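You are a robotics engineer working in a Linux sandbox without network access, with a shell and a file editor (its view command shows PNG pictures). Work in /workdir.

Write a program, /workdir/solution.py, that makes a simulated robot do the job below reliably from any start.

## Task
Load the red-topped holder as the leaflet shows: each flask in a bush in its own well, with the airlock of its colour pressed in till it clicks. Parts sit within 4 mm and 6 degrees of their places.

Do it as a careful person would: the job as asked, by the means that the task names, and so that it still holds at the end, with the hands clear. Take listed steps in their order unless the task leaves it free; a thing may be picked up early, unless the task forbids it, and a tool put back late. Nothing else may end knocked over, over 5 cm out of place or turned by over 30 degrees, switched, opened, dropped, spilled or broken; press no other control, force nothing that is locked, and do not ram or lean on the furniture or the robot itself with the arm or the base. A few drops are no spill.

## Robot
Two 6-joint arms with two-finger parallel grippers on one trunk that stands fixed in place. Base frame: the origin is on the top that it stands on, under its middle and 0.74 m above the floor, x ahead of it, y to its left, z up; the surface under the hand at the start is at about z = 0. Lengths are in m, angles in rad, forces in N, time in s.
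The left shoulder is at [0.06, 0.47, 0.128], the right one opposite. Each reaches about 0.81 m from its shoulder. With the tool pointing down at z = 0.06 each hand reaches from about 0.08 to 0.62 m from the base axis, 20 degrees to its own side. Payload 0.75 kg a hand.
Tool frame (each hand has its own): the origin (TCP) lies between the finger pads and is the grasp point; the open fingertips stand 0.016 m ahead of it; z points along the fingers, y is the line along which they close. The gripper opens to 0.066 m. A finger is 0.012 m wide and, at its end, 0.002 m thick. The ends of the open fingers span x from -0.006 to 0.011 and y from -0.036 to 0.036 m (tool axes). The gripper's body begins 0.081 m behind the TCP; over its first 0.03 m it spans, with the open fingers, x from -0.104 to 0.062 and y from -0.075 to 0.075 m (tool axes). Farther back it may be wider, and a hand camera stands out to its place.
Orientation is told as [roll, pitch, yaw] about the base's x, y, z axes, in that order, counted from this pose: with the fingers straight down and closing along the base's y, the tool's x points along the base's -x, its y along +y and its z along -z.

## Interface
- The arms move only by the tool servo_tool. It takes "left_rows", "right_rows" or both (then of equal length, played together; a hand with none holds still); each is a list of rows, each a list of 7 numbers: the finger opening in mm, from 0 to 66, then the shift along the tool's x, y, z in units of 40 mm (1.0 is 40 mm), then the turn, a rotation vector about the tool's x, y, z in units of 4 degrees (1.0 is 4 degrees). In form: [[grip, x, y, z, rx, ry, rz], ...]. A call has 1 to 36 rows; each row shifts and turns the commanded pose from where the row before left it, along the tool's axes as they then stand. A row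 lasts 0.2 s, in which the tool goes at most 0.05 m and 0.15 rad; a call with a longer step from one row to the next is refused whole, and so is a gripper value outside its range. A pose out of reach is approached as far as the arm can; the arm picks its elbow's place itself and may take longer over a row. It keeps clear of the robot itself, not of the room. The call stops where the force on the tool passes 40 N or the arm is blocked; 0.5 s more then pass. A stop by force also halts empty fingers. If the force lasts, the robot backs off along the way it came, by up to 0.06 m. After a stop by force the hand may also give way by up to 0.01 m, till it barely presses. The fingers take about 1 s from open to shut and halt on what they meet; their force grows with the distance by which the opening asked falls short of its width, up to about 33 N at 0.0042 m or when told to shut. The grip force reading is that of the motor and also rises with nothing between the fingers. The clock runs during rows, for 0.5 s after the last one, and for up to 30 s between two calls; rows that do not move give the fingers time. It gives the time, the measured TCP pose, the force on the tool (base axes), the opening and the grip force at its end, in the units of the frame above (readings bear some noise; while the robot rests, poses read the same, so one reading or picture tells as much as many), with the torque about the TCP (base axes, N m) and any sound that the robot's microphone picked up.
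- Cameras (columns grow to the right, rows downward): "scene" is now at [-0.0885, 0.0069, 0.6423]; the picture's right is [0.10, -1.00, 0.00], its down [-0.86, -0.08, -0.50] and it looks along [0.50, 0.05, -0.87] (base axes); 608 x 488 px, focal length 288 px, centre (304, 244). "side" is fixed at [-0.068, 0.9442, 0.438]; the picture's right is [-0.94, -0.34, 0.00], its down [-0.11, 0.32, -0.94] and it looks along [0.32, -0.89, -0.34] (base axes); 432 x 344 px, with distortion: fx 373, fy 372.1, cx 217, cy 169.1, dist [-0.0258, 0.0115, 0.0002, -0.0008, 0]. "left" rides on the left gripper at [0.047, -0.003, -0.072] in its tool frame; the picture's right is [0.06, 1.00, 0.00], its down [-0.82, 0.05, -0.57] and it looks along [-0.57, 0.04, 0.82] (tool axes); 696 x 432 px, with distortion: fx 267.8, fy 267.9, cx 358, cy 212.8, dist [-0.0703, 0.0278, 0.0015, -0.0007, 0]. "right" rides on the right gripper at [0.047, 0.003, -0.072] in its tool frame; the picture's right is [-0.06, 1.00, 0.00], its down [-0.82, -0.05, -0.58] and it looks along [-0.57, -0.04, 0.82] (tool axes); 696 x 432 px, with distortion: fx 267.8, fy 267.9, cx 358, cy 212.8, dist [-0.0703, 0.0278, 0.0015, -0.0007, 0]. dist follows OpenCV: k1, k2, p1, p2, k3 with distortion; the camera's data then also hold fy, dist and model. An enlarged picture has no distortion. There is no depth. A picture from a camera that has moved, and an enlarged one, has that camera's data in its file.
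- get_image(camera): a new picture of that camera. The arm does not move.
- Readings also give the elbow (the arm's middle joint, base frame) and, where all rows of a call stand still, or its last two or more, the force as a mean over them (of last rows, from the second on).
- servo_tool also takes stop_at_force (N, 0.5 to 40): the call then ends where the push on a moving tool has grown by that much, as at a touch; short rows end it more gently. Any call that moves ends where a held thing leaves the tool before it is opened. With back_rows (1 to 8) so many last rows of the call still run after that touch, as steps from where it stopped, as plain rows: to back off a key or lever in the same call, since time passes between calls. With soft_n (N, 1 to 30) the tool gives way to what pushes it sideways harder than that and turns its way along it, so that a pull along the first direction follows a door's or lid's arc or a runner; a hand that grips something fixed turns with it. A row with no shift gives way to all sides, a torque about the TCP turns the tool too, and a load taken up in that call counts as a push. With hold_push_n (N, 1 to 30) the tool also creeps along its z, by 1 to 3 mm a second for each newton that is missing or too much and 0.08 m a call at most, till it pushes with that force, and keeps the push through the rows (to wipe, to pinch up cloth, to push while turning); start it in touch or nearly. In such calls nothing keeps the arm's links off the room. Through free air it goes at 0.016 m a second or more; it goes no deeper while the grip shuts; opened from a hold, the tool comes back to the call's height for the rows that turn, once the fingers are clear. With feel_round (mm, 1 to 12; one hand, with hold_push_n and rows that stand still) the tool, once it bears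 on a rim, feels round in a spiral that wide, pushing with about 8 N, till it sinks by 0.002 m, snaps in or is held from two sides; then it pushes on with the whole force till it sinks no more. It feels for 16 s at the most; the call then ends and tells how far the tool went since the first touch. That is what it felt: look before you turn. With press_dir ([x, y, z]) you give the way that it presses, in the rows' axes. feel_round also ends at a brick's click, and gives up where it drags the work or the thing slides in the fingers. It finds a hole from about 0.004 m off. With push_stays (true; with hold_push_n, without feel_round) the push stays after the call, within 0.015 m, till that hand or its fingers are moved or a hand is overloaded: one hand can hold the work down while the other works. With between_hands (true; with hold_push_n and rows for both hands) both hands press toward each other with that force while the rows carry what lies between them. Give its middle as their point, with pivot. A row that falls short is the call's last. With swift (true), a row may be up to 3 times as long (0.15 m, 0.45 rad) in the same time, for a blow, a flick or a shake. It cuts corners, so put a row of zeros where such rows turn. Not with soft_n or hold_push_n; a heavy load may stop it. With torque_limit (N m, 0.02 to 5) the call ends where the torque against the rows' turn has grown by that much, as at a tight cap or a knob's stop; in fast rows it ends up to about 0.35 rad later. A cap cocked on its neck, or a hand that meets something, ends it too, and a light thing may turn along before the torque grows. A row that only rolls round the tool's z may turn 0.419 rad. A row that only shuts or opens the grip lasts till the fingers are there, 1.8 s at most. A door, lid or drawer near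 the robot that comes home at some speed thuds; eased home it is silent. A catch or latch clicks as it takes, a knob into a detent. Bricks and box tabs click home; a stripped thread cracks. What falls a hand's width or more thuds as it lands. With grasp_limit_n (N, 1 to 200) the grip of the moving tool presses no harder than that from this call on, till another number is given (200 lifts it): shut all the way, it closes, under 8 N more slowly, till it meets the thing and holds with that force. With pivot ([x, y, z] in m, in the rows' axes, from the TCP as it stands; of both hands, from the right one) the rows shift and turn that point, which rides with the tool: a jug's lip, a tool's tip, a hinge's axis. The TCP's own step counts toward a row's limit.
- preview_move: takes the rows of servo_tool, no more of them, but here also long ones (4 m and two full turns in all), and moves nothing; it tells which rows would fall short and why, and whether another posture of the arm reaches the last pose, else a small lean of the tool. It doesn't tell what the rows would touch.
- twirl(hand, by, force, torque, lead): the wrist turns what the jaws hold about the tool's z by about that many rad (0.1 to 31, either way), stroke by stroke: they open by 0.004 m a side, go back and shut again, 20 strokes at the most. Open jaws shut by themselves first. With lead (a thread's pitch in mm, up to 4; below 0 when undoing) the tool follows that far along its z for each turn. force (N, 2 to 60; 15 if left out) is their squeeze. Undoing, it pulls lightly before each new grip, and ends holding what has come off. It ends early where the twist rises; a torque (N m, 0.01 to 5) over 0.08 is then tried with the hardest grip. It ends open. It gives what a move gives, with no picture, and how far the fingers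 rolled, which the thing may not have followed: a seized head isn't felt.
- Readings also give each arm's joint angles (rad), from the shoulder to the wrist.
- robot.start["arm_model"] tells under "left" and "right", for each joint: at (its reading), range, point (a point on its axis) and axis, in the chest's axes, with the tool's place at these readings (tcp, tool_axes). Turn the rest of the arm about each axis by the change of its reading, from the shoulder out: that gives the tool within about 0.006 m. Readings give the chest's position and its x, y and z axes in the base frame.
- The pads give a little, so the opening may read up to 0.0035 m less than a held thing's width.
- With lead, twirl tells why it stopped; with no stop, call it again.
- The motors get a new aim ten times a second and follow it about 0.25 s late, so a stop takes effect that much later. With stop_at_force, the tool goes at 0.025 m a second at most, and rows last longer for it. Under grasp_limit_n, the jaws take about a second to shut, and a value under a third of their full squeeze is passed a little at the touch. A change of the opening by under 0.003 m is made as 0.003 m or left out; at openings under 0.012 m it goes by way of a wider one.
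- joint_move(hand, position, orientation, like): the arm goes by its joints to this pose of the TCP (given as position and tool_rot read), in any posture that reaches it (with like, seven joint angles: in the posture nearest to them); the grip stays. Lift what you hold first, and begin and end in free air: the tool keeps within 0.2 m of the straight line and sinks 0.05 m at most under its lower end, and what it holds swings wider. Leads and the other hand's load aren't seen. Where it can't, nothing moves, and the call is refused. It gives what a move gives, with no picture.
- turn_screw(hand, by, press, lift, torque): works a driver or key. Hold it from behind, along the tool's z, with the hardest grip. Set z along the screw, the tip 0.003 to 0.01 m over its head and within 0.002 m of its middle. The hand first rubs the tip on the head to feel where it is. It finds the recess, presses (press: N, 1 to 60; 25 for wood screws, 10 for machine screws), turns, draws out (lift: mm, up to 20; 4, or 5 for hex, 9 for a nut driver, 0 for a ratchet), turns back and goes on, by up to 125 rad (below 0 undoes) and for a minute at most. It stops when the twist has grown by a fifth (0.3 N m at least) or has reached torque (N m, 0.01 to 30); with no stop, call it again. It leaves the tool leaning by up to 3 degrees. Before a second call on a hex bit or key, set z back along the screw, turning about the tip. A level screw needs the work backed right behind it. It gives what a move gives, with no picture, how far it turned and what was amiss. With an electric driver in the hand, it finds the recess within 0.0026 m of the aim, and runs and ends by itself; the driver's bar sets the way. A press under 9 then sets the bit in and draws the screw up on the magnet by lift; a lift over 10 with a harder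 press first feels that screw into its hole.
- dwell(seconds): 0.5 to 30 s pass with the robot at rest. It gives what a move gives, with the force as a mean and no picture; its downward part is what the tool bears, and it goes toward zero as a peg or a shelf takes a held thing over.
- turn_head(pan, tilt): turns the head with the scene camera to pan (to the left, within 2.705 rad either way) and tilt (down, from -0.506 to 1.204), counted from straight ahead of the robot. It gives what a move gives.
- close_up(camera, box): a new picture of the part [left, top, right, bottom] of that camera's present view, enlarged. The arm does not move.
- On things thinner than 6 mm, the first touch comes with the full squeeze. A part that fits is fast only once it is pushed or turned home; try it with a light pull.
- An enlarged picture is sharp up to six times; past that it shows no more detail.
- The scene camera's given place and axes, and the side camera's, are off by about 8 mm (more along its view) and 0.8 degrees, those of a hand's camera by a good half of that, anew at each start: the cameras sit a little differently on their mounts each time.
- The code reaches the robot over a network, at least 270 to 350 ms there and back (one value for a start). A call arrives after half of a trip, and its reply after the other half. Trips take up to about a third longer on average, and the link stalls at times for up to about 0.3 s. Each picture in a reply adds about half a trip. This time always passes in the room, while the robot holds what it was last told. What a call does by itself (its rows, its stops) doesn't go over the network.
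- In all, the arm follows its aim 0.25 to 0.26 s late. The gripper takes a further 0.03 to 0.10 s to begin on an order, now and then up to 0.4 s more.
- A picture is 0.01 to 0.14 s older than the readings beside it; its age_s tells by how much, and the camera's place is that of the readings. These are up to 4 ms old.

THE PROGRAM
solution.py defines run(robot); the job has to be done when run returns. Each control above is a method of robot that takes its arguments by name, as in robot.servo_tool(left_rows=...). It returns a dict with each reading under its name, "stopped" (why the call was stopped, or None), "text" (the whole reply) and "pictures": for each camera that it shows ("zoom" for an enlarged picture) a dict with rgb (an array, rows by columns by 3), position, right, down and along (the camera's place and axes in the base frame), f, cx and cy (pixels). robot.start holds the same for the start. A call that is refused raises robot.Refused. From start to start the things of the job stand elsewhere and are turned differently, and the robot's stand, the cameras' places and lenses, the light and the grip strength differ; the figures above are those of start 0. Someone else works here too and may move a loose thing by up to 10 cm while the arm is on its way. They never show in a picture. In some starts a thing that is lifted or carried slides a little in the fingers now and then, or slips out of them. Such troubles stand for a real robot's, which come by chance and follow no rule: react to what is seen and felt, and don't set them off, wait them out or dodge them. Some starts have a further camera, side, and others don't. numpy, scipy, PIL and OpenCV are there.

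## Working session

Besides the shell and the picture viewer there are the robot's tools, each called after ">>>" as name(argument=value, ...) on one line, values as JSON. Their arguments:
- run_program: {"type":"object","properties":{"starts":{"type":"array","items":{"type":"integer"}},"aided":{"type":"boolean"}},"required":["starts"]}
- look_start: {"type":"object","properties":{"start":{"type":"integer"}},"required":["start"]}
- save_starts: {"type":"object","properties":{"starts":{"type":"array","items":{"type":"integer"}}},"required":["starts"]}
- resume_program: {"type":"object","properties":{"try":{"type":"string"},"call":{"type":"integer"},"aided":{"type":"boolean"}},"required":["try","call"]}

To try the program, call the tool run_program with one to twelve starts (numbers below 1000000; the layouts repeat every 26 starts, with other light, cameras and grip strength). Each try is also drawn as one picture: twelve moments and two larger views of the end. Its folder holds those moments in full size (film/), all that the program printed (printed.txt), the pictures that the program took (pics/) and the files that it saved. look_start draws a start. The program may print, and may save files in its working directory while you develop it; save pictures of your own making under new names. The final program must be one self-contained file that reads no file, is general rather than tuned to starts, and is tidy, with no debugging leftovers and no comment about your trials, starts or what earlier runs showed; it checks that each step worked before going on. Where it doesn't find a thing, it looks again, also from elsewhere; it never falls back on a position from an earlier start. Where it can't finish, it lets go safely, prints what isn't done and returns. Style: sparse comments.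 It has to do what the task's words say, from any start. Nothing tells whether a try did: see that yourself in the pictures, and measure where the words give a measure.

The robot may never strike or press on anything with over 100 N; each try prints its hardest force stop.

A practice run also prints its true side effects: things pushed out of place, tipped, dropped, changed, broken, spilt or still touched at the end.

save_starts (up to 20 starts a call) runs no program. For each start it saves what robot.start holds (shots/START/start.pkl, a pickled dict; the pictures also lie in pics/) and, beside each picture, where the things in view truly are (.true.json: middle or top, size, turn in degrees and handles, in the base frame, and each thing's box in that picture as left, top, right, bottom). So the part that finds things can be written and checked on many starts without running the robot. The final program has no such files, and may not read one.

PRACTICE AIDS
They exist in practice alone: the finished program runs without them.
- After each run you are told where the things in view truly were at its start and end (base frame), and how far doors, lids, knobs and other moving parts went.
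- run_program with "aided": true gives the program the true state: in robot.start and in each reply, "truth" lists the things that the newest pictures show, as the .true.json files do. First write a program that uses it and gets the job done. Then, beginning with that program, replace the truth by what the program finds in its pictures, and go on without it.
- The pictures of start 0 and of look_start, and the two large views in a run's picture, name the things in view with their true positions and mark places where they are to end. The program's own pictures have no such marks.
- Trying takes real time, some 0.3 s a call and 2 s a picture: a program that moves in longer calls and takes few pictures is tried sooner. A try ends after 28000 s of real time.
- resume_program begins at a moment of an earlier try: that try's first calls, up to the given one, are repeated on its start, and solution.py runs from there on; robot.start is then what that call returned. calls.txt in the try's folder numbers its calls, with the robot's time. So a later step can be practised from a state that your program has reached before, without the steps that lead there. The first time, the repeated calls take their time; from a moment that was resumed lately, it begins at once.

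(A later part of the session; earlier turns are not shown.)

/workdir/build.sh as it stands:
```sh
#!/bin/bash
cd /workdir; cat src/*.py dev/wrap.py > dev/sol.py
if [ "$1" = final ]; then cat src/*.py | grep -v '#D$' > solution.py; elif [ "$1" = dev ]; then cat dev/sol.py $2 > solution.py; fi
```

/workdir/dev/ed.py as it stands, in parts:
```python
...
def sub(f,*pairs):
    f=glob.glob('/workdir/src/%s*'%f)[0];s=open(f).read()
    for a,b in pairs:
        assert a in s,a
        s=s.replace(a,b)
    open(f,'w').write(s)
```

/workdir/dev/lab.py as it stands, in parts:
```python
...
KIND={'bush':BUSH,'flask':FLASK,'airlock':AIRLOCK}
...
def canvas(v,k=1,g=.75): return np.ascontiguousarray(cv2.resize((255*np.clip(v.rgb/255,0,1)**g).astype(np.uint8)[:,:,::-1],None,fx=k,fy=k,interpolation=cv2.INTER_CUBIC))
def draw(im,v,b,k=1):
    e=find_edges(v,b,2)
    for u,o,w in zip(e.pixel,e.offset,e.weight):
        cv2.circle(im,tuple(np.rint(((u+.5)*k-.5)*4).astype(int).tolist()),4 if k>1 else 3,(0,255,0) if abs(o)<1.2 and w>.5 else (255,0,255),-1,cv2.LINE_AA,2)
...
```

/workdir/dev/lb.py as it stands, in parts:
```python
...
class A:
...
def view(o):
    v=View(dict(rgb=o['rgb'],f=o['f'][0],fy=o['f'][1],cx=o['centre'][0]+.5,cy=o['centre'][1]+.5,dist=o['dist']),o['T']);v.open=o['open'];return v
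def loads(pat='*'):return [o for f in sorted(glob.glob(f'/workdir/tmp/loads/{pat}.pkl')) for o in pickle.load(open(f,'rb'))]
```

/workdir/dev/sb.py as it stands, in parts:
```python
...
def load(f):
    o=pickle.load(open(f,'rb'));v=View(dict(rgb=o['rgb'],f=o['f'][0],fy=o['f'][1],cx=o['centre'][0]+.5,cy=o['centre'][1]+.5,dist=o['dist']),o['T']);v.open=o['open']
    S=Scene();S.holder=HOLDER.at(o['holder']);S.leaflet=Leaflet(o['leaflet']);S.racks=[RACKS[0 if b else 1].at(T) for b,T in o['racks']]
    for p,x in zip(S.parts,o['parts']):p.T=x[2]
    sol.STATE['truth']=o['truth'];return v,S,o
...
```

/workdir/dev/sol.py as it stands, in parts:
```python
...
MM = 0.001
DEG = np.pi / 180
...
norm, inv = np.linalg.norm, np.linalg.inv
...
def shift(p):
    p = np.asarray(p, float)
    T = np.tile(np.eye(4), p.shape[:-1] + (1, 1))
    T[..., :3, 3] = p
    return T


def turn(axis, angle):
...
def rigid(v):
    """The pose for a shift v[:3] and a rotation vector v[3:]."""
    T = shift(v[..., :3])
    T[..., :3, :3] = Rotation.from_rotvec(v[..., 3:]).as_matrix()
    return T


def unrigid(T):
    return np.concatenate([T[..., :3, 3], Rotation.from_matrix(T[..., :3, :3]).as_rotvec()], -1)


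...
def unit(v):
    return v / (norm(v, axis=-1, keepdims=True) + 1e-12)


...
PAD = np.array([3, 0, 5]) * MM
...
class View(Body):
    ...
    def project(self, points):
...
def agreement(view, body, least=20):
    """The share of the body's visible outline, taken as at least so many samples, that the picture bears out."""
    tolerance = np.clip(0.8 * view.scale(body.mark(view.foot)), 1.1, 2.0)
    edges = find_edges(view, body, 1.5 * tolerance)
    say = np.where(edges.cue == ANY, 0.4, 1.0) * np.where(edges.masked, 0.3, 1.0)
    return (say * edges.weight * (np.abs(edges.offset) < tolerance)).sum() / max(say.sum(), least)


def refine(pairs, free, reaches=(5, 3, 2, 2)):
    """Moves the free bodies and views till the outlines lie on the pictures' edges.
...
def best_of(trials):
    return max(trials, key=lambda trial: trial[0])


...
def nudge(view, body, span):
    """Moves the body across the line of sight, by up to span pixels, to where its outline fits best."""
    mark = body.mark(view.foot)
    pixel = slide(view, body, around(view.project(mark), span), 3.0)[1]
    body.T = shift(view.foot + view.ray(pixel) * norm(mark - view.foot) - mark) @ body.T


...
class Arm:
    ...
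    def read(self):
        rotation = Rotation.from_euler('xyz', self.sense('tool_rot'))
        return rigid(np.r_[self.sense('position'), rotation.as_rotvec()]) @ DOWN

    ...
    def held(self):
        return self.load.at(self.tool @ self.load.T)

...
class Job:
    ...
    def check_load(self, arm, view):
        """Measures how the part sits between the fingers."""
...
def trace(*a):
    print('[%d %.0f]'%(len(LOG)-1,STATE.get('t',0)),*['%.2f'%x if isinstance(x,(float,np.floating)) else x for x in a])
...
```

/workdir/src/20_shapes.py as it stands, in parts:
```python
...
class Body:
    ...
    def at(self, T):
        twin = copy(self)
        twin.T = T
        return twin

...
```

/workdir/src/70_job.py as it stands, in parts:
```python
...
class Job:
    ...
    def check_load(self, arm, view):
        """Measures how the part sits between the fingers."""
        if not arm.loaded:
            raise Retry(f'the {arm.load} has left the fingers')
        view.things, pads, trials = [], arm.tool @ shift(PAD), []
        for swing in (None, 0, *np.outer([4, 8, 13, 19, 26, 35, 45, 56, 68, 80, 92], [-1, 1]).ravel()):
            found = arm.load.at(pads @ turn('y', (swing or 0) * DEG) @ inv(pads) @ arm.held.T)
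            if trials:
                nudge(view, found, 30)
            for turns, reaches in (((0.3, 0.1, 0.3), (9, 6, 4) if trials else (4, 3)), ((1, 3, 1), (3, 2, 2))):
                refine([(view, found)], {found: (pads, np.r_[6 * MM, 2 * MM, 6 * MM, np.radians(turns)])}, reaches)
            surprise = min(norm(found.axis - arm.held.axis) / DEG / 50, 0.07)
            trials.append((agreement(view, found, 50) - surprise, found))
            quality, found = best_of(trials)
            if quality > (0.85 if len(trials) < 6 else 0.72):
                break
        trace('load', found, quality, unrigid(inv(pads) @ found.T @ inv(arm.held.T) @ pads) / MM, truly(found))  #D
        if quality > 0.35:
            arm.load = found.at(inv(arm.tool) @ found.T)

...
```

```bash
cd /workdir; cat src/20_shapes.py; cat dev/l7.py dev/l3.py dev/lb.py dev/l1.py dev/ed.py
```

```text
# ---------------------------------------------------------------- the things' shapes

BRIGHT, DARK, BLACK, PAINT, ANY = range(5)
HUES = {'red': 2, 'yellow': 44, 'green': 135, 'blue': 220}

# Edge samples: where, along what, toward which side the cue holds, and the cue.
Contour = namedtuple('Contour', 'point tangent inward cue')

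# Turned parts, in mm from the foot. Solids and opaque pieces are (from, to, radius).
# Entry and seat are the foot's heights over the table where it goes in and where it rests.
# Lying is its lean in degrees when it is on its side.
Kind = namedtuple('Kind', 'name edges solids opaque hollow mark hold width weight entry seat lying',
                  defaults=[None] * 9)
BUSH = Kind('bush',
            edges=[('drum', 38.2, 50, 29.5, BRIGHT), ('drum', 0, 44, 27.2, BRIGHT),
                   ('ring', 50.2, 50.2, 25.6, DARK), ('ring', 1.2, 1.2, 24, DARK)],
            solids=[(0, 38, 27.2), (38, 50, 30)], opaque=[(0.6, 49, 26), (39, 49, 28.8)], hollow=True,
            mark=(50, 27.6), hold=48, width=58, weight=0.3, entry=45, seat=8, lying=86)
FLASK = Kind('flask',
             edges=[('band', 64, 82, 23.1, PAINT), ('band', 109.2, 119.2, 14.1, PAINT),
                    ('ring', 128, 128, 13.7, DARK), ('ring', 128, 128, 11.2, BRIGHT)],
             solids=[(0, 92, 23), (92, 102, 20), (102, 128, 14.2)], opaque=[(3, 81, 22)], hollow=False,
             mark=(73, 23.1), hold=120, width=28, weight=2.6, entry=58, seat=6, lying=90)
AIRLOCK = Kind('airlock',
               edges=[('cap', 61.5, 78.6, 15.4, PAINT), ('sides', 30, 59, 13.25, ANY), ('ring', 29.4, 29.4, 11.6, ANY),
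                      ('band', 15.5, 26.6, 15, ANY), ('drum', 4, 17, 10.7, ANY)],
               solids=[(0, 14, 10), (14, 61, 15), (61, 79, 16)], opaque=[(62.2, 78.1, 14.8), (16, 26.1, 14.4)],
               hollow=False, mark=(70, 0), hold=70.5, width=31, weight=0.2, entry=134, seat=120, lying=90)

# Outlines that suit the hand's camera: parts between the fingers, and a flask from above.
HELD = {'bush': [('ring', 50, 50, 28.8, ANY), ('ring', 50, 50, 25.9, ANY),
                 ('band', 2.4, 46, 27.4, ANY), ('ring', -0.3, -0.3, 24.3, ANY)],
        'flask': FLASK.edges,
        'airlock': AIRLOCK.edges + [('ring', 79.9, 79.9, 13.7, ANY), ('band', 35.7, 70, 6.9, BRIGHT)]}
FLASK_NECK = FLASK.edges[1:]


def samples(point, tangent, inward, cue):
    return Contour(point, np.broadcast_to(tangent, point.shape), np.broadcast_to(inward, point.shape),
                   np.full(len(point), cue))


def joined(contours):
    return Contour(*(np.concatenate(column) for column in zip(*contours)))


def chosen(contour, keep):
    return Contour(*(column[keep] for column in contour))


def line(a, b, inward, cue, step):
    count = max(int(norm(b - a) / step), 2)
    return samples(a + np.outer((np.arange(count) + 0.5) / count, b - a), unit(b - a), inward, cue)


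def circle(count):
    angle = np.arange(count) * 2 * np.pi / count
    c, s = np.cos(angle), np.sin(angle)
    return np.stack([c, s, 0 * c], 1), np.stack([-s, c, 0 * c], 1)


def rectangle(middle, half, cue, step, trim):
    return [line(middle + out * half[k] - along * (half[1 - k] - trim),
                 middle + out * half[k] + along * (half[1 - k] - trim), -out, cue, step)
            for k, out, along in ((0, X, Y), (0, -X, Y), (1, Y, X), (1, -Y, X))]


def box_distance(points, middle, half):
    d = np.abs(points - middle) - half
    return norm(np.maximum(d, 0), axis=-1) + np.minimum(d.max(-1), 0)


def drum_distance(radial, height, low, high, radius):
    a, b = radial - radius, np.maximum(low - height, height - high)
    return np.hypot(np.maximum(a, 0), np.maximum(b, 0)) + np.minimum(np.maximum(a, b), 0)


class Body:
    """A rigid thing at the pose T, with edges that a camera can find."""
    colour, lowest = None, 0.0

    def __init__(self, T):
        self.T = T

    @property
    def foot(self):
        return self.T[:3, 3]

    def at(self, T):
        twin = copy(self)
        twin.T = T
        return twin

    def mark(self, eye):
        """A point amid its most telling patch, as seen from the eye."""
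        return apply(self.T, self.patch)

    def contour(self, eye):
        c, R = self.edges(apply(inv(self.T), eye)), self.T[:3, :3]
        return Contour(apply(self.T, c.point), c.tangent @ R.T, c.inward @ R.T, c.cue)


class Part(Body):
    def __init__(self, kind, colour, T=None, forms=None):
        super().__init__(T)
        self.kind, self.colour, self.forms = kind, colour, forms or kind.edges
        self.height = kind.solids[-1][1] * MM

    def __str__(self):
        return f'{self.colour} {self.kind.name}' if self.colour else self.kind.name

    @property
    def axis(self):
        return self.T[:3, 2]

    @property
    def top(self):
        return self.foot + self.axis * self.height

    @property
    def middle(self):
        return self.foot + self.axis * self.height / 2

    @property
    def handle(self):
        return self.foot + self.axis * self.kind.hold * MM

    @property
    def lowest(self):
        up, out = self.axis[2], norm(self.axis[:2])
        return self.foot[2] + MM * min(h * up - r * out for *ends, r in self.kind.solids for h in ends)

    def mark(self, eye):
        height, radius = self.kind.mark
        toward = unit(np.cross(self.axis, np.cross(eye - self.foot, self.axis)))
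        return self.foot + (self.axis * height + toward * radius) * MM

    def edges(self, eye):
        away = max(norm(eye[:2]), 1e-6)
        toward = np.r_[eye[:2] / away, 0]
        out = []
        for form, low, high, radius, cue in self.forms:
            radial, tangent = circle(int(radius * 1.4) + 20)
            low, high, radius = low * MM, high * MM, radius * MM
            if form == 'ring':
                out.append(samples(radial * radius + low * Z, tangent, -radial, cue))
                continue
            near = radial @ eye > radius
            for height, inward in () if form == 'sides' else ((low, Z), (high, -Z)):
                rim = radial * radius + height * Z
                if (form == 'drum' or form == 'cap' and height == high) and (height - eye[2]) * inward[2] > 0:
                    out.append(samples(rim[~near], tangent[~near], -radial[~near], cue))
                else:
                    out.append(samples(rim[near], tangent[near], inward, cue))
            if away > 1.2 * radius:
                c = radius / away
                for s in np.sqrt(1 - c * c) * np.array([1, -1]):
                    side = c * toward + s * np.array([-toward[1], toward[0], 0])
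                    out.append(line(side * radius + low * Z, side * radius + high * Z, -side, cue, 3 * MM))
        contour = joined(out)
        return chosen(contour, ~self.covers(contour.point, eye, self.kind.opaque))

    def covers(self, points, eye, pieces):
        """Which points these pieces hide from the eye, all in the part's own frame."""
        ray = unit(eye - points)
        a = (ray[:, :2] ** 2).sum(1) + 1e-12
        b = (ray[:, :2] * points[:, :2]).sum(1)
        hidden = np.zeros(len(points), bool)
        for low, high, radius in np.array(pieces) * MM:
            square = b * b - a * ((points[:, :2] ** 2).sum(1) - radius ** 2)
            t = (-b + np.outer([-1, 1], np.sqrt(np.maximum(square, 0)))) / a
            h = points[:, 2] + np.maximum(t, 0) * ray[:, 2]
            if self.kind.hollow:
                hidden |= (square > 0) & ((t > 0) & (h > low) & (h < high)).any(0)
            else:
                hidden |= (square > 0) & (t[1] > 0) & (h.max(0) > low) & (h.min(0) < high)
        return hidden

    def may_hide(self, points, eye):
        return norm(np.cross(self.middle - eye, unit(points[::4] - eye)), axis=1).min() < self.height / 2 + 25 * MM

    def hides(self, points, eye):
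        own = inv(self.T)
        return self.covers(apply(own, points), apply(own, eye), self.kind.solids)

    def distance(self, points):
        d = points - self.foot
        height = d @ self.axis
        radial = np.sqrt(np.maximum((d * d).sum(-1) - height ** 2, 0))
        return np.min([drum_distance(radial, height, *piece) for piece in np.array(self.kind.solids) * MM], 0)

    def skin(self):
        radial = circle(12)[0]
        return np.vstack([radial * r + h * Z for low, high, r in self.kind.solids
                          for h in np.linspace(low, high, (high - low) // 25 + 2)]) * MM


class Block(Body):
    """A screwed-down block with round holes: the holder or one of the white racks. Sizes in mm."""

    def __init__(self, colour, half, height, rows, columns, bore):
        super().__init__(np.eye(4))
        self.colour, self.half, self.height, self.bore = colour, np.array(half) * MM, height * MM, bore * MM
        self.bores = grid(rows, columns, [0]) * MM
        self.patch = self.height * Z

    def well(self, k):
        return apply(self.T, self.bores[k])

    def edges(self, eye):
        radial, tangent = circle(int(self.bore / MM) + 4)
        cue = PAINT if self.colour else BRIGHT
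        contour = joined(rectangle(self.patch, self.half, cue, 7 * MM, 10 * MM) + [
            samples(bore + self.patch + radial * self.bore, tangent, radial, cue) for bore in self.bores])
        if self.colour:
            contour.point[((eye - contour.point) * contour.inward).sum(1) < 0, 2] -= 2 * MM
        return contour

    def distance(self, points):
        return box_distance(apply(inv(self.T), points), 0, np.r_[self.half, self.height])

    def corners(self):
        return apply(self.T, grid([-1, 1], [-1, 1], [0, 1]) * np.r_[self.half, self.height])

    def level(self, points, margin=0.0):
        """The height of its top, of a hole's floor or of the table beside it."""
        flat = apply(inv(self.T), points)[..., :2]
        in_hole = norm(flat[..., None, :] - self.bores[:, :2], axis=-1).min(-1) < self.bore - margin
        return (np.abs(flat) < self.half).all(-1) * np.where(in_hole, 6 * MM, self.height)

    def may_hide(self, points, eye):
        return points[:, 2].min() < self.height - 4 * MM and norm(points[0] - self.foot) < 0.35

    def hides(self, points, eye):
        share = (self.height - points[:, 2:]) / (eye[2] - points[:, 2:])
        return (share[:, 0] > 0) & (self.level(points + share * (eye - points)) == self.height)


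HOLDER = Block('red', (100.3, 135.3), 44.8, (-34.6, 50.4), (85, 0, -85), 28)
RACKS = [Block(None, (77, 77), 32, (-39.8, 39.8), (-39.8, 39.8), 24.3),
         Block(None, (52.7, 52.7), 18.5, (-31, 31), (-31, 31), 11)]
WELL_NAMES = ['A1', 'B1', 'C1', 'A2', 'B2', 'C2']


class Leaflet(Body):
    """The leaning board. Places on its sheet are given in mm up and to the left."""
    colour = 'red'
    sheet = shift(5 * MM * Z) @ turn('y', -59.4 * DEG)
    plan = np.array([45, -100.7, 0]) * MM
    discs = plan + grid([-11.8, 17.3], [29.1, 0, -29.1], [0]) * MM
    icons = np.array([(259, -90.5, 0), (259, -191.5, 0), (171, 111.5, 0), (171, 10.5, 0)]) * MM
    patch = apply(sheet, plan + np.array([3, 14.5, 0]) * MM)

    def edges(self, eye):
        half = np.array([150, 210]) * MM
        rules = [line(np.array([up, -201, 0]) * MM, np.array([up, 201, 0]) * MM, X, ANY, 16 * MM)
                 for up in (94.5, 182.3, 269.3)]
        c = joined(rectangle(self.plan, np.array([34.2, 46.3]) * MM, PAINT, 3 * MM, 3 * MM) + rules
                   + rectangle(half[0] * X, half, BRIGHT, 14 * MM, 5 * MM))
        R = self.sheet[:3, :3]
        return Contour(apply(self.sheet, c.point), c.tangent @ R.T, c.inward @ R.T, c.cue)

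    def distance(self, points):
        return box_distance(apply(inv(self.T @ self.sheet), points), [0.145, 0, -0.15], [0.157, 0.212, 0.15])

    def corners(self):
        return apply(self.T @ self.sheet, grid([0, 0.3], [-0.21, 0.21], [0]))


class Silhouette(Body):
    """A black piece of the robot, outlined by straight edges. The first corner is a point inside it."""

    def __init__(self, corners, step):
        super().__init__(np.eye(4))
        self.patch = corners[1:].mean(0)
        self.lines = joined(line(a, b, unit(corners[0] - (a + b) / 2), BLACK, step)
                            for a, b in zip(corners[1:], corners[2:]))

    def edges(self, eye):
        return self.lines


PLATE_CORNERS = np.array([(0, 0, 5), (102, 36, 9), (102, -42, 9), (101.6, -42, 1.2), (42, -101.6, 1.2),
                          (-42, -101.6, 1.2), (-86, -57.6, 1.2)]) * MM + SHOULDER['left'] * [1, 1, 0]
TIP_CORNERS = np.array([(3, 39, -6), (13.5, 46, -10.5), (10.7, 39, 5), (8.6, 33, 15.7), (-2.4, 33, 16.3),
                        (-7.5, 33, -18)]) * MM
FOOT_PLATES = [Silhouette(PLATE_CORNERS * [1, sign, 1], 4 * MM) for sign in (1, -1)]
FINGERTIPS = [Silhouette(TIP_CORNERS * [1, sign, 1], MM) for sign in (1, -1)]
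POST = Part(Kind('post', [], [(0, 14, 58), (14, 70, 48), (70, 620, 32)]), None, turn('y', -0.1))
# The arms keep out of the whole space over their foot plates.
PEDESTALS = [Part(Kind('pedestal', [], [(0, 88, 116), (88, 155, 55)]), None, shift(shoulder * [1, 1, 0]))
             for shoulder in SHOULDER.values()]
PLATE_HEIGHT, PLATE_RADIUS = 16 * MM, 103 * MM
# The bench, to which the holder is screwed, stands in a corner: the walls' distances ahead and to the right of it.
WALL_AHEAD, WALL_RIGHT = 0.46, 0.895
from lb import *
kind=sys.argv[1];step=int(sys.argv[2]);rng=np.random.default_rng(1)
Q=[];sol.trace=lambda *a:Q.append(a[2]);sol.STATE['truth']=None
E=[];t=time.process_time()
for o in [o for o in loads() if o['kind']==kind][::step]:
    v=view(o);ref=A(o);Job.check_load(None,ref,v);q0=agreement(v,ref.held,50)
    a=A(o);a.load.T=shift(PAD)@rigid(rng.normal(size=6)*[4*MM,0,5*MM,.005,.1,.005])@shift(-PAD)@ref.load.T
    Job.check_load(None,a,v);e=norm(ref.load.foot-a.load.foot)/MM;E.append(e)
    if e>2.5:print(o['run'][1:],o['n'],'tilt %.0f e %.1f q0 %.2f q %.2f'%(np.degrees(np.arccos(-ref.load.axis[2])),e,q0,agreement(v,a.held,50)),end=' | ')
E=np.array(E);print('\n',kind,len(E),(E>2.5).sum(),'cpu',(time.process_time()-t)/len(E))
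from lb import *
kind=sys.argv[1];noise=float(sys.argv[2]);rng=np.random.default_rng(1)
Q=[];sol.trace=lambda *a:Q.append(a[2])
R=[];L=[o for o in loads() if o['kind']==kind][::int(sys.argv[3]) if len(sys.argv)>3 else 1]
for o in L:
    v=view(o);a=A(o);sol.STATE['truth']=None
    if noise:a.load.T=shift(PAD)@rigid(noise*rng.normal(size=6)*[4*MM,0,4*MM,.005,.1,.005])@shift(-PAD)@a.load.T
    t=time.process_time();Job.check_load(None,a,v);old=a.load.at(o['post']);c=v.outline(a.held)[0]
    e=np.full(3,np.nan)
    if o['truth']:
        tt=[t for t in o['truth'] if kind in t['name']]
        if tt:e=a.tool[:3,:3].T@min((a.held.middle-t['centre'] for t in tt),key=norm)/MM
    R.append([Q[-1],norm(old.foot-a.load.foot)/MM,np.where(c.cue==ANY,.4,1).sum(),*e,*(a.load.foot-old.foot)/MM,time.process_time()-t])
    if R[-1][1]>2.5 or Q[-1]<.6:print(o['run'],o['n'],o['colour'],np.array(R[-1][:6]))
R=np.array(R);print(len(R));print(np.nanpercentile(R,[0,5,50,95,100],axis=0))
from lab import *
class A:
    loaded=True
    def __init__(s,o):s.tool=o['tool'];s.load=Part(KIND[o['kind']],o['colour'],o['prior'],sol.HELD[o['kind']])
    held=property(lambda s:s.load.at(s.tool@s.load.T))
def view(o):
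    v=View(dict(rgb=o['rgb'],f=o['f'][0],fy=o['f'][1],cx=o['centre'][0]+.5,cy=o['centre'][1]+.5,dist=o['dist']),o['T']);v.open=o['open'];return v
def loads(pat='*'):return [o for f in sorted(glob.glob(f'/workdir/tmp/loads/{pat}.pkl')) for o in pickle.load(open(f,'rb'))]
# collect all check_load situations from runs
import sys,glob,pickle,io,contextlib,importlib.util,os
import numpy as np,cv2
sys.path.insert(0,'/workdir/dev')
import replay as RP
os.makedirs('/workdir/tmp/loads',exist_ok=True)
for run in sys.argv[1:]:
    spec=importlib.util.spec_from_file_location('old',f'/workdir/runs/{run}/solution.py');old=importlib.util.module_from_spec(spec);spec.loader.exec_module(old)
    out=[];orig=old.Job.check_load
    def cl(J,arm,v):
        o=dict(run=run,n=len(old.LOG)-1,rgb=np.clip(v.rgb+.5,0,255).astype(np.uint8),T=v.T,f=v.f,centre=v.centre,dist=v.dist,open=v.open,tool=arm.tool,prior=arm.load.T,kind=arm.load.kind.name,colour=arm.load.colour,truth=old.STATE.get('truth'),width=arm.sense('gripper_width'))
        orig(J,arm,v);o['post']=arm.load.T;out.append(o)
    old.Job.check_load=cl
    R=RP.Replay(run)
    with contextlib.redirect_stdout(io.StringIO()):
        try:old.main(old.Spy(R))
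        except (RP.End,old.GiveUp) as e:pass
    print(run,R.i,len(R.log),len(out),flush=True)
    pickle.dump(out,open(f'/workdir/tmp/loads/{run}.pkl','wb'))
import glob
def sub(f,*pairs):
    f=glob.glob('/workdir/src/%s*'%f)[0];s=open(f).read()
    for a,b in pairs:
        assert a in s,a
        s=s.replace(a,b)
    open(f,'w').write(s)
```

```bash
cd /workdir; cat dev/lab.py | head -40; ls tmp/loads; nproc; ./build.sh; cd dev; (python l7.py bush 1 > /tmp/b.txt &  python l7.py flask 1 > /tmp/f.txt & python l7.py airlock 2 > /tmp/a.txt; wait); tail -n 1 /tmp/[abf].txt; cat /tmp/b.txt
```

```text
import sys,glob,json,pickle,time
sys.path.insert(0,'/workdir/dev')
from off import loadpic,truth,mont
from sol import *
import sol
np.set_printoptions(precision=2,suppress=True,linewidth=200)
KIND={'bush':BUSH,'flask':FLASK,'airlock':AIRLOCK}
def tpart(t):
    w=t['name'].split();p=Part(KIND[w[-1]],None if w[-1]=='bush' else w[0]);p.T=shift(np.array(t['centre'][:2]+[t['foot_top_z'][0]]));p.t=t;return p
def stitch(base,tiles,k=3):
    rgb=cv2.resize(base['rgb'],None,fx=k,fy=k,interpolation=cv2.INTER_CUBIC);d=dict(base,f=base['f']*k,cx=base['cx']*k,cy=base['cy']*k,rgb=rgb)
    for t in tiles:
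        s=d['f']/t['f'];A=np.array([[s,0,d['cx']-.5-s*(t['cx']-.5)],[0,s,d['cy']-.5-s*(t['cy']-.5)]])
        cv2.warpAffine(t['rgb'],A,rgb.shape[1::-1],rgb,cv2.INTER_CUBIC,cv2.BORDER_TRANSPARENT)
    return d
def canvas(v,k=1,g=.75): return np.ascontiguousarray(cv2.resize((255*np.clip(v.rgb/255,0,1)**g).astype(np.uint8)[:,:,::-1],None,fx=k,fy=k,interpolation=cv2.INTER_CUBIC))
def draw(im,v,b,k=1):
    e=find_edges(v,b,2)
    for u,o,w in zip(e.pixel,e.offset,e.weight):
        cv2.circle(im,tuple(np.rint(((u+.5)*k-.5)*4).astype(int).tolist()),4 if k>1 else 3,(0,255,0) if abs(o)<1.2 and w>.5 else (255,0,255),-1,cv2.LINE_AA,2)
def crop(v,bs,p,half=75,k=2):
    im=canvas(v,k)
    for b in bs:draw(im,v,b,k)
    return cv2.getRectSubPix(im,(int(2*half*k),int(2*half*k)),tuple((v.project(p)*k).tolist()))
def mosaics():
    for s,run in ((1,'004'),(4,'007'),(12,'007'),(22,'007')):
        D=f'/workdir/runs/{run}_start{s}/pics/'
        yield s,stitch(loadpic(sorted(glob.glob(D+'*scene.png'))[-1]),[loadpic(f) for f in sorted(glob.glob(D+'*zoom.png'))[:6]]+([loadpic('/workdir/runs/003_start1/pics/001_zoom.png')] if s==1 else []))
015_start11.pkl
015_start12.pkl
015_start15.pkl
015_start19.pkl
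015_start2.pkl
015_start21.pkl
015_start24.pkl
015_start25.pkl
015_start47.pkl
015_start6.pkl
015_start64.pkl
015_start9.pkl
017_start209.pkl
017_start212.pkl
017_start215.pkl
017_start218.pkl
017_start220.pkl
017_start222.pkl
017_start226.pkl
017_start228.pkl
017_start229.pkl
017_start230.pkl
020_start428.pkl
020_start434.pkl
2
==> /tmp/a.txt <==
 airlock 131 4 cpu 0.2800654386335878

==> /tmp/b.txt <==
 bush 197 51 cpu 0.2922924714263959

==> /tmp/f.txt <==
 flask 204 1 cpu 0.23395206626960788
15_start11 97 tilt 1 e 5.1 q0 0.75 q 0.66 | 15_start11 99 tilt 0 e 5.5 q0 0.79 q 0.66 | 15_start12 79 tilt 8 e 5.5 q0 0.82 q 0.68 | 15_start12 104 tilt 9 e 6.7 q0 0.85 q 0.52 | 15_start15 83 tilt 9 e 3.1 q0 0.89 q 0.65 | 15_start15 123 tilt 8 e 10.1 q0 0.87 q 0.58 | 15_start19 54 tilt 17 e 3.0 q0 0.91 q 0.66 | 15_start19 100 tilt 9 e 5.8 q0 0.90 q 0.82 | 15_start19 121 tilt 0 e 3.5 q0 0.73 q 0.70 | 15_start19 123 tilt 0 e 2.9 q0 0.78 q 0.68 | 15_start21 105 tilt 0 e 10.1 q0 0.76 q 0.61 | 15_start24 129 tilt 8 e 11.0 q0 0.85 q 0.64 | 15_start25 112 tilt 9 e 5.4 q0 0.83 q 0.68 | 15_start47 76 tilt 8 e 2.5 q0 0.88 q 0.69 | 15_start47 78 tilt 8 e 33.6 q0 0.90 q 0.62 | 15_start47 124 tilt 8 e 3.2 q0 0.90 q 0.69 | 15_start6 102 tilt 8 e 4.0 q0 0.85 q 0.69 | 15_start64 54 tilt 17 e 3.2 q0 0.85 q 0.73 | 15_start64 75 tilt 8 e 3.3 q0 0.74 q 0.61 | 15_start64 124 tilt 8 e 9.9 q0 0.83 q 0.58 | 15_start64 126 tilt 8 e 2.6 q0 0.81 q 0.68 | 17_start209 55 tilt 17 e 27.4 q0 0.95 q 0.70 | 17_start209 77 tilt 9 e 3.0 q0 0.91 q 0.74 | 17_start209 79 tilt 8 e 2.6 q0 0.89 q 0.75 | 17_start209 128 tilt 9 e 7.5 q0 0.82 q 0.74 | 17_start212 114 tilt 8 e 4.6 q0 0.69 q 0.72 | 17_start212 136 tilt 8 e 4.0 q0 0.79 q 0.79 | 17_start212 160 tilt 8 e 10.2 q0 0.79 q 0.55 | 17_start215 84 tilt 9 e 2.8 q0 0.78 q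 0.62 | 17_start215 106 tilt 9 e 9.1 q0 0.76 q 0.46 | 17_start215 108 tilt 9 e 2.6 q0 0.78 q 0.70 | 17_start218 63 tilt 8 e 5.2 q0 0.81 q 0.80 | 17_start218 89 tilt 8 e 11.2 q0 0.81 q 0.66 | 17_start220 80 tilt 8 e 12.0 q0 0.83 q 0.68 | 17_start220 116 tilt 8 e 6.3 q0 0.83 q 0.64 | 17_start220 118 tilt 8 e 2.7 q0 0.85 q 0.73 | 17_start222 95 tilt 9 e 2.9 q0 0.83 q 0.74 | 17_start222 120 tilt 9 e 15.8 q0 0.83 q 0.60 | 17_start222 142 tilt 0 e 2.7 q0 0.73 q 0.70 | 17_start222 144 tilt 0 e 4.8 q0 0.76 q 0.75 | 17_start226 82 tilt 9 e 4.4 q0 0.85 q 0.75 | 17_start228 79 tilt 9 e 9.4 q0 0.84 q 0.55 | 17_start228 81 tilt 9 e 3.6 q0 0.84 q 0.73 | 17_start228 129 tilt 8 e 4.8 q0 0.84 q 0.70 | 17_start229 55 tilt 8 e 5.4 q0 0.81 q 0.71 | 17_start229 79 tilt 8 e 14.0 q0 0.80 q 0.54 | 17_start229 129 tilt 8 e 3.1 q0 0.79 q 0.49 | 20_start428 53 tilt 17 e 5.2 q0 0.90 q 0.69 | 20_start428 81 tilt 8 e 5.2 q0 0.88 q 0.71 | 20_start428 103 tilt 8 e 3.7 q0 0.87 q 0.68 | 20_start434 78 tilt 8 e 10.1 q0 0.79 q 0.58 | 
 bush 197 51 cpu 0.2922924714263959
```

```bash
cd /workdir/dev; cat > l8.py <<'E'
from lb import *
for kind in KIND:
    R=[]
    for o in loads():
        if o['kind']==kind:
            d=unrigid(shift(-PAD)@o['post']@inv(o['prior'])@shift(PAD));R.append(np.r_[d[:3]/MM,d[3:]/DEG])
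    R=np.array(R);print(kind,len(R));print(np.percentile(R,[0,1,5,50,95,99,100],axis=0))
E
python l8.py
```

```text
bush 197
[[-3.58 -0.48 -2.05 -0.74 -3.3  -0.92]
 [-1.54 -0.4  -1.88 -0.37 -0.66 -0.12]
 [-1.18 -0.3  -1.09 -0.15 -0.53 -0.07]
 [-0.   -0.01 -0.08  0.01  0.01 -0.  ]
 [ 0.27  0.22  0.16  0.31  0.19  0.03]
 [ 2.71  0.31  2.41  0.49  0.5   0.06]
 [ 4.24  0.48  9.76  1.59  2.72  0.12]]
flask 204
[[-1.64 -0.31 -2.51 -0.84 -0.74 -0.49]
 [-1.55 -0.16 -2.07 -0.74 -0.74 -0.36]
 [-1.13 -0.07 -1.5  -0.25 -0.49 -0.26]
 [-0.03  0.02 -0.12  0.03 -0.02 -0.  ]
 [ 0.17  0.34  0.33  0.78  0.29  0.08]
 [ 1.02  0.37  1.88  1.08  0.43  0.24]
 [ 1.78  0.4   3.64  1.18  0.88  0.58]]
airlock 261
[[ -3.8   -0.37  -3.4   -1.95 -38.37  -0.76]
 [ -1.64  -0.35  -2.86  -1.38 -26.18  -0.59]
 [ -0.87  -0.24  -1.81  -0.73  -0.92  -0.33]
 [  0.04  -0.01  -0.16  -0.01  -0.1    0.01]
 [  1.1    0.24   0.61   0.78   0.24   0.29]
 [  1.72   0.38   2.63   1.2    1.58   0.54]
 [  2.49   0.45   3.7    2.51   4.8    0.69]]
```

```bash
cd /workdir/dev; python - <<'E'
from ed import sub
sub('70',("""        for swing in (None, 0, *np.outer([4, 8, 13, 19, 26, 35, 45, 56, 68, 80, 92], [-1, 1]).ravel()):
            found = arm.load.at(pads @ turn('y', (swing or 0) * DEG) @ inv(pads) @ arm.held.T)
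""","""        slides = shift(np.outer([0, 0, 4, -4, 9, -9], unit(arm.held.handle - view.foot) * MM))
        swings = turn('y', np.outer([4, 8, 13, 19, 26, 35, 45, 56, 68, 80, 92], [-DEG, DEG]).ravel())
        for guess in (*slides, *(pads @ swings @ inv(pads))):
            found = arm.load.at(guess @ arm.held.T)
"""),("(0.85 if len(trials) < 6 else 0.72)","(0.85 if len(trials) < 12 else 0.72)"))
E
cd ..; ./build.sh; cd dev; (python l7.py bush 1 > /tmp/b.txt &  python l7.py airlock 2 > /tmp/a.txt; wait); tail -n 1 /tmp/[ab].txt; cat /tmp/b.txt
```

```text
==> /tmp/a.txt <==
 airlock 131 6 cpu 0.3618703504351145

==> /tmp/b.txt <==
 bush 197 43 cpu 0.3419269192994924
15_start11 97 tilt 1 e 5.1 q0 0.75 q 0.66 | 15_start11 99 tilt 0 e 5.5 q0 0.79 q 0.66 | 15_start12 79 tilt 8 e 5.5 q0 0.82 q 0.68 | 15_start12 104 tilt 9 e 7.2 q0 0.85 q 0.56 | 15_start15 123 tilt 8 e 10.1 q0 0.87 q 0.58 | 15_start19 54 tilt 17 e 3.0 q0 0.91 q 0.66 | 15_start19 100 tilt 9 e 5.8 q0 0.90 q 0.82 | 15_start19 121 tilt 0 e 3.5 q0 0.73 q 0.70 | 15_start19 123 tilt 0 e 2.6 q0 0.78 q 0.68 | 15_start21 128 tilt 8 e 5.2 q0 0.81 q 0.68 | 15_start24 129 tilt 8 e 11.0 q0 0.85 q 0.64 | 15_start47 76 tilt 8 e 2.5 q0 0.88 q 0.69 | 15_start47 124 tilt 8 e 8.4 q0 0.90 q 0.76 | 15_start6 127 tilt 8 e 2.6 q0 0.83 q 0.76 | 15_start64 54 tilt 17 e 3.1 q0 0.85 q 0.72 | 15_start64 75 tilt 8 e 3.3 q0 0.74 q 0.61 | 15_start64 126 tilt 8 e 2.6 q0 0.81 q 0.68 | 15_start9 135 tilt 9 e 2.8 q0 0.83 q 0.73 | 17_start209 55 tilt 17 e 27.4 q0 0.95 q 0.70 | 17_start209 77 tilt 9 e 5.6 q0 0.91 q 0.77 | 17_start209 128 tilt 9 e 12.2 q0 0.82 q 0.78 | 17_start212 136 tilt 8 e 4.0 q0 0.79 q 0.79 | 17_start212 160 tilt 8 e 12.4 q0 0.79 q 0.57 | 17_start215 84 tilt 9 e 2.8 q0 0.78 q 0.62 | 17_start215 106 tilt 9 e 9.2 q0 0.76 q 0.46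 | 17_start215 108 tilt 9 e 2.6 q0 0.78 q 0.70 | 17_start218 63 tilt 8 e 5.2 q0 0.81 q 0.80 | 17_start218 89 tilt 8 e 13.1 q0 0.81 q 0.61 | 17_start220 80 tilt 8 e 12.0 q0 0.83 q 0.68 | 17_start220 116 tilt 8 e 6.4 q0 0.83 q 0.64 | 17_start222 95 tilt 9 e 2.9 q0 0.83 q 0.74 | 17_start222 120 tilt 9 e 12.3 q0 0.83 q 0.64 | 17_start226 82 tilt 9 e 4.4 q0 0.85 q 0.76 | 17_start228 79 tilt 9 e 5.7 q0 0.84 q 0.67 | 17_start228 81 tilt 9 e 3.6 q0 0.84 q 0.73 | 17_start228 129 tilt 8 e 5.5 q0 0.84 q 0.84 | 17_start229 55 tilt 8 e 5.4 q0 0.81 q 0.71 | 17_start229 79 tilt 8 e 8.1 q0 0.80 q 0.62 | 17_start229 129 tilt 8 e 3.1 q0 0.79 q 0.49 | 20_start428 81 tilt 8 e 3.4 q0 0.88 q 0.70 | 20_start428 103 tilt 8 e 3.6 q0 0.87 q 0.68 | 20_start434 78 tilt 8 e 3.5 q0 0.79 q 0.65 | 20_start434 128 tilt 0 e 3.1 q0 0.71 q 0.69 | 
 bush 197 43 cpu 0.3419269192994924
```

```bash
cd /workdir/dev; cat > l7.py <<'E'
from lb import *
kind=sys.argv[1];step=int(sys.argv[2]);rng=np.random.default_rng(1)
S=np.array(eval(sys.argv[3])) if len(sys.argv)>3 else np.array([4,5,5.7])
Q=[];sol.trace=lambda *a:Q.append(a[2]);sol.STATE['truth']=None
E=[];t=time.process_time();ims=[]
for o in [o for o in loads() if o['kind']==kind][::step]:
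    v=view(o);ref=A(o);Job.check_load(None,ref,v);q0=agreement(v,ref.held,50)
    n=rng.normal(size=6)*[S[0]*MM,0,S[1]*MM,.005,S[2]*DEG,.005]
    a=A(o);a.load.T=shift(PAD)@rigid(n)@shift(-PAD)@ref.load.T
    Job.check_load(None,a,v);d=(a.load.foot-ref.load.foot)/MM;e=norm(d);E.append(e)
    if e>2.5:
        print(o['run'][1:],o['n'],'noise',np.r_[n[[0,2]]/MM,n[4]/DEG].round(0),'foot',d.round(1),'ang %.1f q0 %.2f q %.2f'%(norm(a.load.axis-ref.load.axis)/DEG,q0,agreement(v,a.held,50)))
        if len(ims)<8:
            for b in (ref.held,a.held):
                im=canvas(v,2);draw(im,v,b,2);ims.append(cv2.getRectSubPix(im,(440,440),tuple((v.project(ref.held.middle)*2+[0,30]).tolist())))
E=np.array(E);print(kind,len(E),(E>2.5).sum(),'cpu',(time.process_time()-t)/len(E))
if ims:
    ims+=[ims[0]*0]*(-len(ims)%4);cv2.imwrite('/workdir/tmp/v.png',np.vstack([np.hstack(ims[i:i+4]) for i in range(0,len(ims),4)]))
E
(python l7.py bush 2 '[0,0,5.7]' > /tmp/a.txt &  python l7.py bush 2 '[4,5,0]' > /tmp/b.txt; wait); cat /tmp/a.txt /tmp/b.txt
```

```text
20_start434 128 noise [-0. -0. -2.] foot [ 1.3  0.2 -2.4] ang 2.2 q0 0.71 q 0.70
bush 99 1 cpu 0.2926060561818182
15_start64 77 noise [ 1.  3. -0.] foot [ 1.7  0.1 -2.4] ang 1.3 q0 0.77 q 0.73
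17_start215 108 noise [3. 4. 0.] foot [ 1.9 -0.1 -2.7] ang 2.3 q0 0.78 q 0.63
17_start222 142 noise [ 7. -1.  0.] foot [ 1.7 -0.  -2.2] ang 1.9 q0 0.73 q 0.69
20_start434 128 noise [ -4. -15.  -0.] foot [ -1.5   4.9 -10.5] ang 1.2 q0 0.71 q 0.53
bush 99 4 cpu 0.23986187680808083
```

```bash
cd /workdir/dev; python l7.py bush 2 > /tmp/b.txt; cat /tmp/b.txt
```

```text
15_start15 147 noise [ 1. -8.  7.] foot [ 1.9 -1.2 -2. ] ang 1.7 q0 0.90 q 0.78
15_start19 100 noise [ 4. -0.  6.] foot [ 2.4 -0.1 -4.7] ang 1.5 q0 0.90 q 0.81
15_start19 123 noise [-1. -7. -4.] foot [ 0.1 -0.1 -4.9] ang 4.2 q0 0.78 q 0.65
15_start2 127 noise [  6. -12.  15.] foot [ 3.6  0.1 -6.1] ang 5.9 q0 0.78 q 0.69
15_start21 81 noise [-2. -1. -2.] foot [ 1.9 -0.  -2.6] ang 2.1 q0 0.78 q 0.74
15_start24 78 noise [ -5. -11.   5.] foot [ 0.7  0.2 -2.6] ang 3.8 q0 0.85 q 0.73
15_start25 89 noise [ 2. -5.  5.] foot [ 0.6  0.  -2.5] ang 4.1 q0 0.84 q 0.65
15_start64 77 noise [ 1.  3. -5.] foot [ 1.7  0.7 -3.4] ang 4.0 q0 0.77 q 0.65
15_start64 101 noise [  2.  -4. -10.] foot [ 1.2 -0.3 -2.2] ang 2.5 q0 0.77 q 0.73
15_start9 89 noise [ 3. -9.  5.] foot [ 0.8 -0.  -2.9] ang 4.0 q0 0.88 q 0.73
17_start212 162 noise [  2. -11.  -6.] foot [-0.4  0.1 -5. ] ang 5.4 q0 0.82 q 0.60
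17_start220 118 noise [-2. -8.  5.] foot [ 4.9  1.1 -4. ] ang 6.6 q0 0.85 q 0.68
17_start229 53 noise [4. 1. 3.] foot [ 2.   0.2 -1.5] ang 1.7 q0 0.75 q 0.63
17_start229 77 noise [ 1. -7. -8.] foot [ 0.4 -0.7 -3.1] ang 0.8 q0 0.82 q 0.65
17_start229 129 noise [-5.  8. -5.] foot [-9.7  1.4 23.1] ang 4.8 q0 0.79 q 0.51
17_start230 107 noise [-6. -6. -3.] foot [-1.9  0.  -2. ] ang 2.6 q0 0.93 q 0.62
20_start428 81 noise [-3.  5.  5.] foot [ 5.3 -0.6 -4.2] ang 4.4 q0 0.88 q 0.69
20_start434 78 noise [-7. -1.  4.] foot [ 0.5  0.1 -2.6] ang 4.2 q0 0.79 q 0.68
20_start434 128 noise [ -4. -15.  -2.] foot [ 12.5   5.7 -23.5] ang 40.5 q0 0.71 q 0.60
bush 99 19 cpu 0.32606840324242425
```

View /workdir/tmp/v.png

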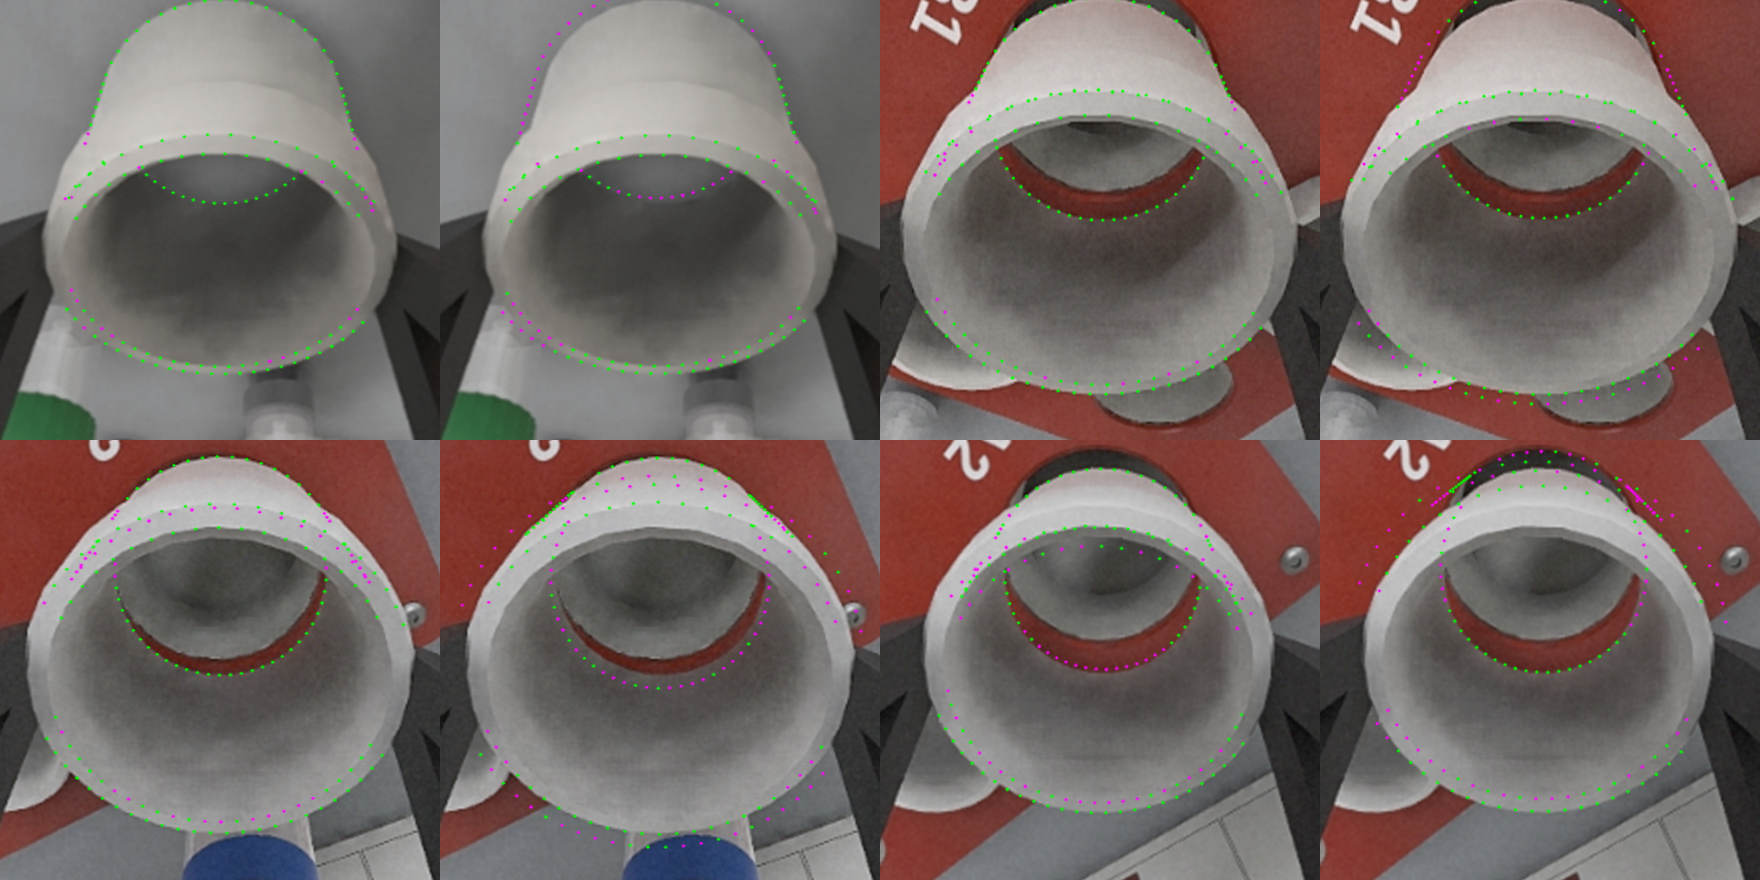

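```bash
cd /workdir/dev; python - <<'E'
import re
f='/workdir/src/70_job.py';s=open(f).read()
a=s.index("        view.things, pads, trials = [], arm.tool @ shift(PAD), []");b=s.index("        trace('load', found")
s=s[:a]+'''        view.things, pads, trials, best = [], arm.tool @ shift(PAD), [], arm.held
        slides = shift(np.outer([0, 0, 4, -4, 9, -9], unit(best.handle - view.foot) * MM))
        swings = pads @ turn('y', np.outer([4, 8, 13, 19, 26, 35, 45, 56, 68, 80, 92], [-DEG, DEG]).ravel()) @ inv(pads)
        for _ in range(3):
            origin = best
            for k, guess in enumerate([*slides, *swings]):
                found = origin.at(guess @ origin.T)
                if k:
                    nudge(view, found, 30)
                for turns, reaches in (((0.3, 0.1, 0.3), (9, 6, 4) if k else (4, 3)), ((1, 3, 1), (3, 2, 2))):
                    refine([(view, found)], {found: (pads, np.r_[6 * MM, 2 * MM, 6 * MM, np.radians(turns)])}, reaches)
                surprise = min(norm(found.axis - arm.held.axis) / DEG / 50, 0.07)
                trials.append((agreement(view, found, 50) - surprise, found))
                quality, best = best_of(trials)
                if quality > (0.85 if k < 11 else 0.72):
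                    break
            if quality > 0.85 or norm(best.foot - origin.foot) < 2.5 * MM:
                break
        found = best  #D
'''+s[b:]
s=s.replace("""            arm.load = found.at(inv(arm.tool) @ found.T)""","""            arm.load = best.at(inv(arm.tool) @ best.T)""")
open(f,'w').write(s)
E
cd ..; ./build.sh; cd dev; (python l7.py airlock 2 > /tmp/a.txt &  python l7.py bush 2 > /tmp/b.txt; wait); cat /tmp/a.txt /tmp/b.txt
```

```text
15_start21 322 noise [-3.  4. 11.] foot [-9.1 -0.3 11.4] ang 10.4 q0 0.63 q 0.62
15_start47 323 noise [ 3. -9.  5.] foot [-2.   0.9  3.9] ang 2.4 q0 0.68 q 0.70
20_start434 398 noise [-4.  5. -4.] foot [ 0.2  1.4 -9.5] ang 7.9 q0 0.61 q 0.67
airlock 131 3 cpu 0.5575459575496183
15_start19 100 noise [ 4. -0.  6.] foot [ 2.4 -0.1 -4.7] ang 1.5 q0 0.90 q 0.81
15_start19 123 noise [-1. -7. -4.] foot [ 1.7  0.  -2.1] ang 1.9 q0 0.78 q 0.72
15_start2 127 noise [  6. -12.  15.] foot [ 2.  0. -4.] ang 4.9 q0 0.78 q 0.76
15_start21 81 noise [-2. -1. -2.] foot [ 1.9 -0.  -2.6] ang 2.1 q0 0.78 q 0.75
15_start21 105 noise [ 0. -5. -0.] foot [ 1.8  0.2 -2.4] ang 1.7 q0 0.76 q 0.74
15_start64 77 noise [ 1.  3. -5.] foot [ 1.7  0.1 -2.4] ang 1.3 q0 0.77 q 0.73
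15_start64 101 noise [  2.  -4. -10.] foot [ 1.2 -0.3 -2.2] ang 2.5 q0 0.77 q 0.73
17_start220 142 noise [  5. -11.  -7.] foot [ 2.   0.2 -2.7] ang 2.2 q0 0.84 q 0.68
17_start229 129 noise [-5.  8. -5.] foot [-12.6   2.2  28.4] ang 3.4 q0 0.79 q 0.57
20_start428 81 noise [-3.  5.  5.] foot [ 5.2 -0.4 -4.1] ang 4.4 q0 0.88 q 0.70
20_start434 128 noise [ -4. -15.  -2.] foot [  5.3   5.1 -20.4] ang 43.7 q0 0.71 q 0.75
bush 99 11 cpu 0.5448726979292929
```

```bash
cd /workdir/dev; sed -i 's/if len(ims)<8:/if len(ims)<8 and e>6:/' l7.py; python l7.py bush 2 > /tmp/b.txt & (cd /workdir/dev; python l3.py bush 0 | tail -12); wait
```

```text
017_start212 114 None [ 0.77  3.72 71.6    nan   nan   nan]
197
[[ 0.69  0.   46.   -2.98 -2.08 -3.38 -0.71 -0.3  -1.3   0.01]
 [ 0.74  0.   57.2  -2.35 -1.23 -2.06 -0.   -0.01 -0.01  0.01]
 [ 0.84  0.   68.8  -1.22  0.18 -0.46 -0.    0.   -0.    0.18]
 [ 0.93  0.02 70.8   0.05  1.68  1.11  0.01  0.01  0.    0.19]
 [ 0.97  3.72 71.6   0.96  2.26  1.58  0.24  0.28  3.71  0.4 ]]
```

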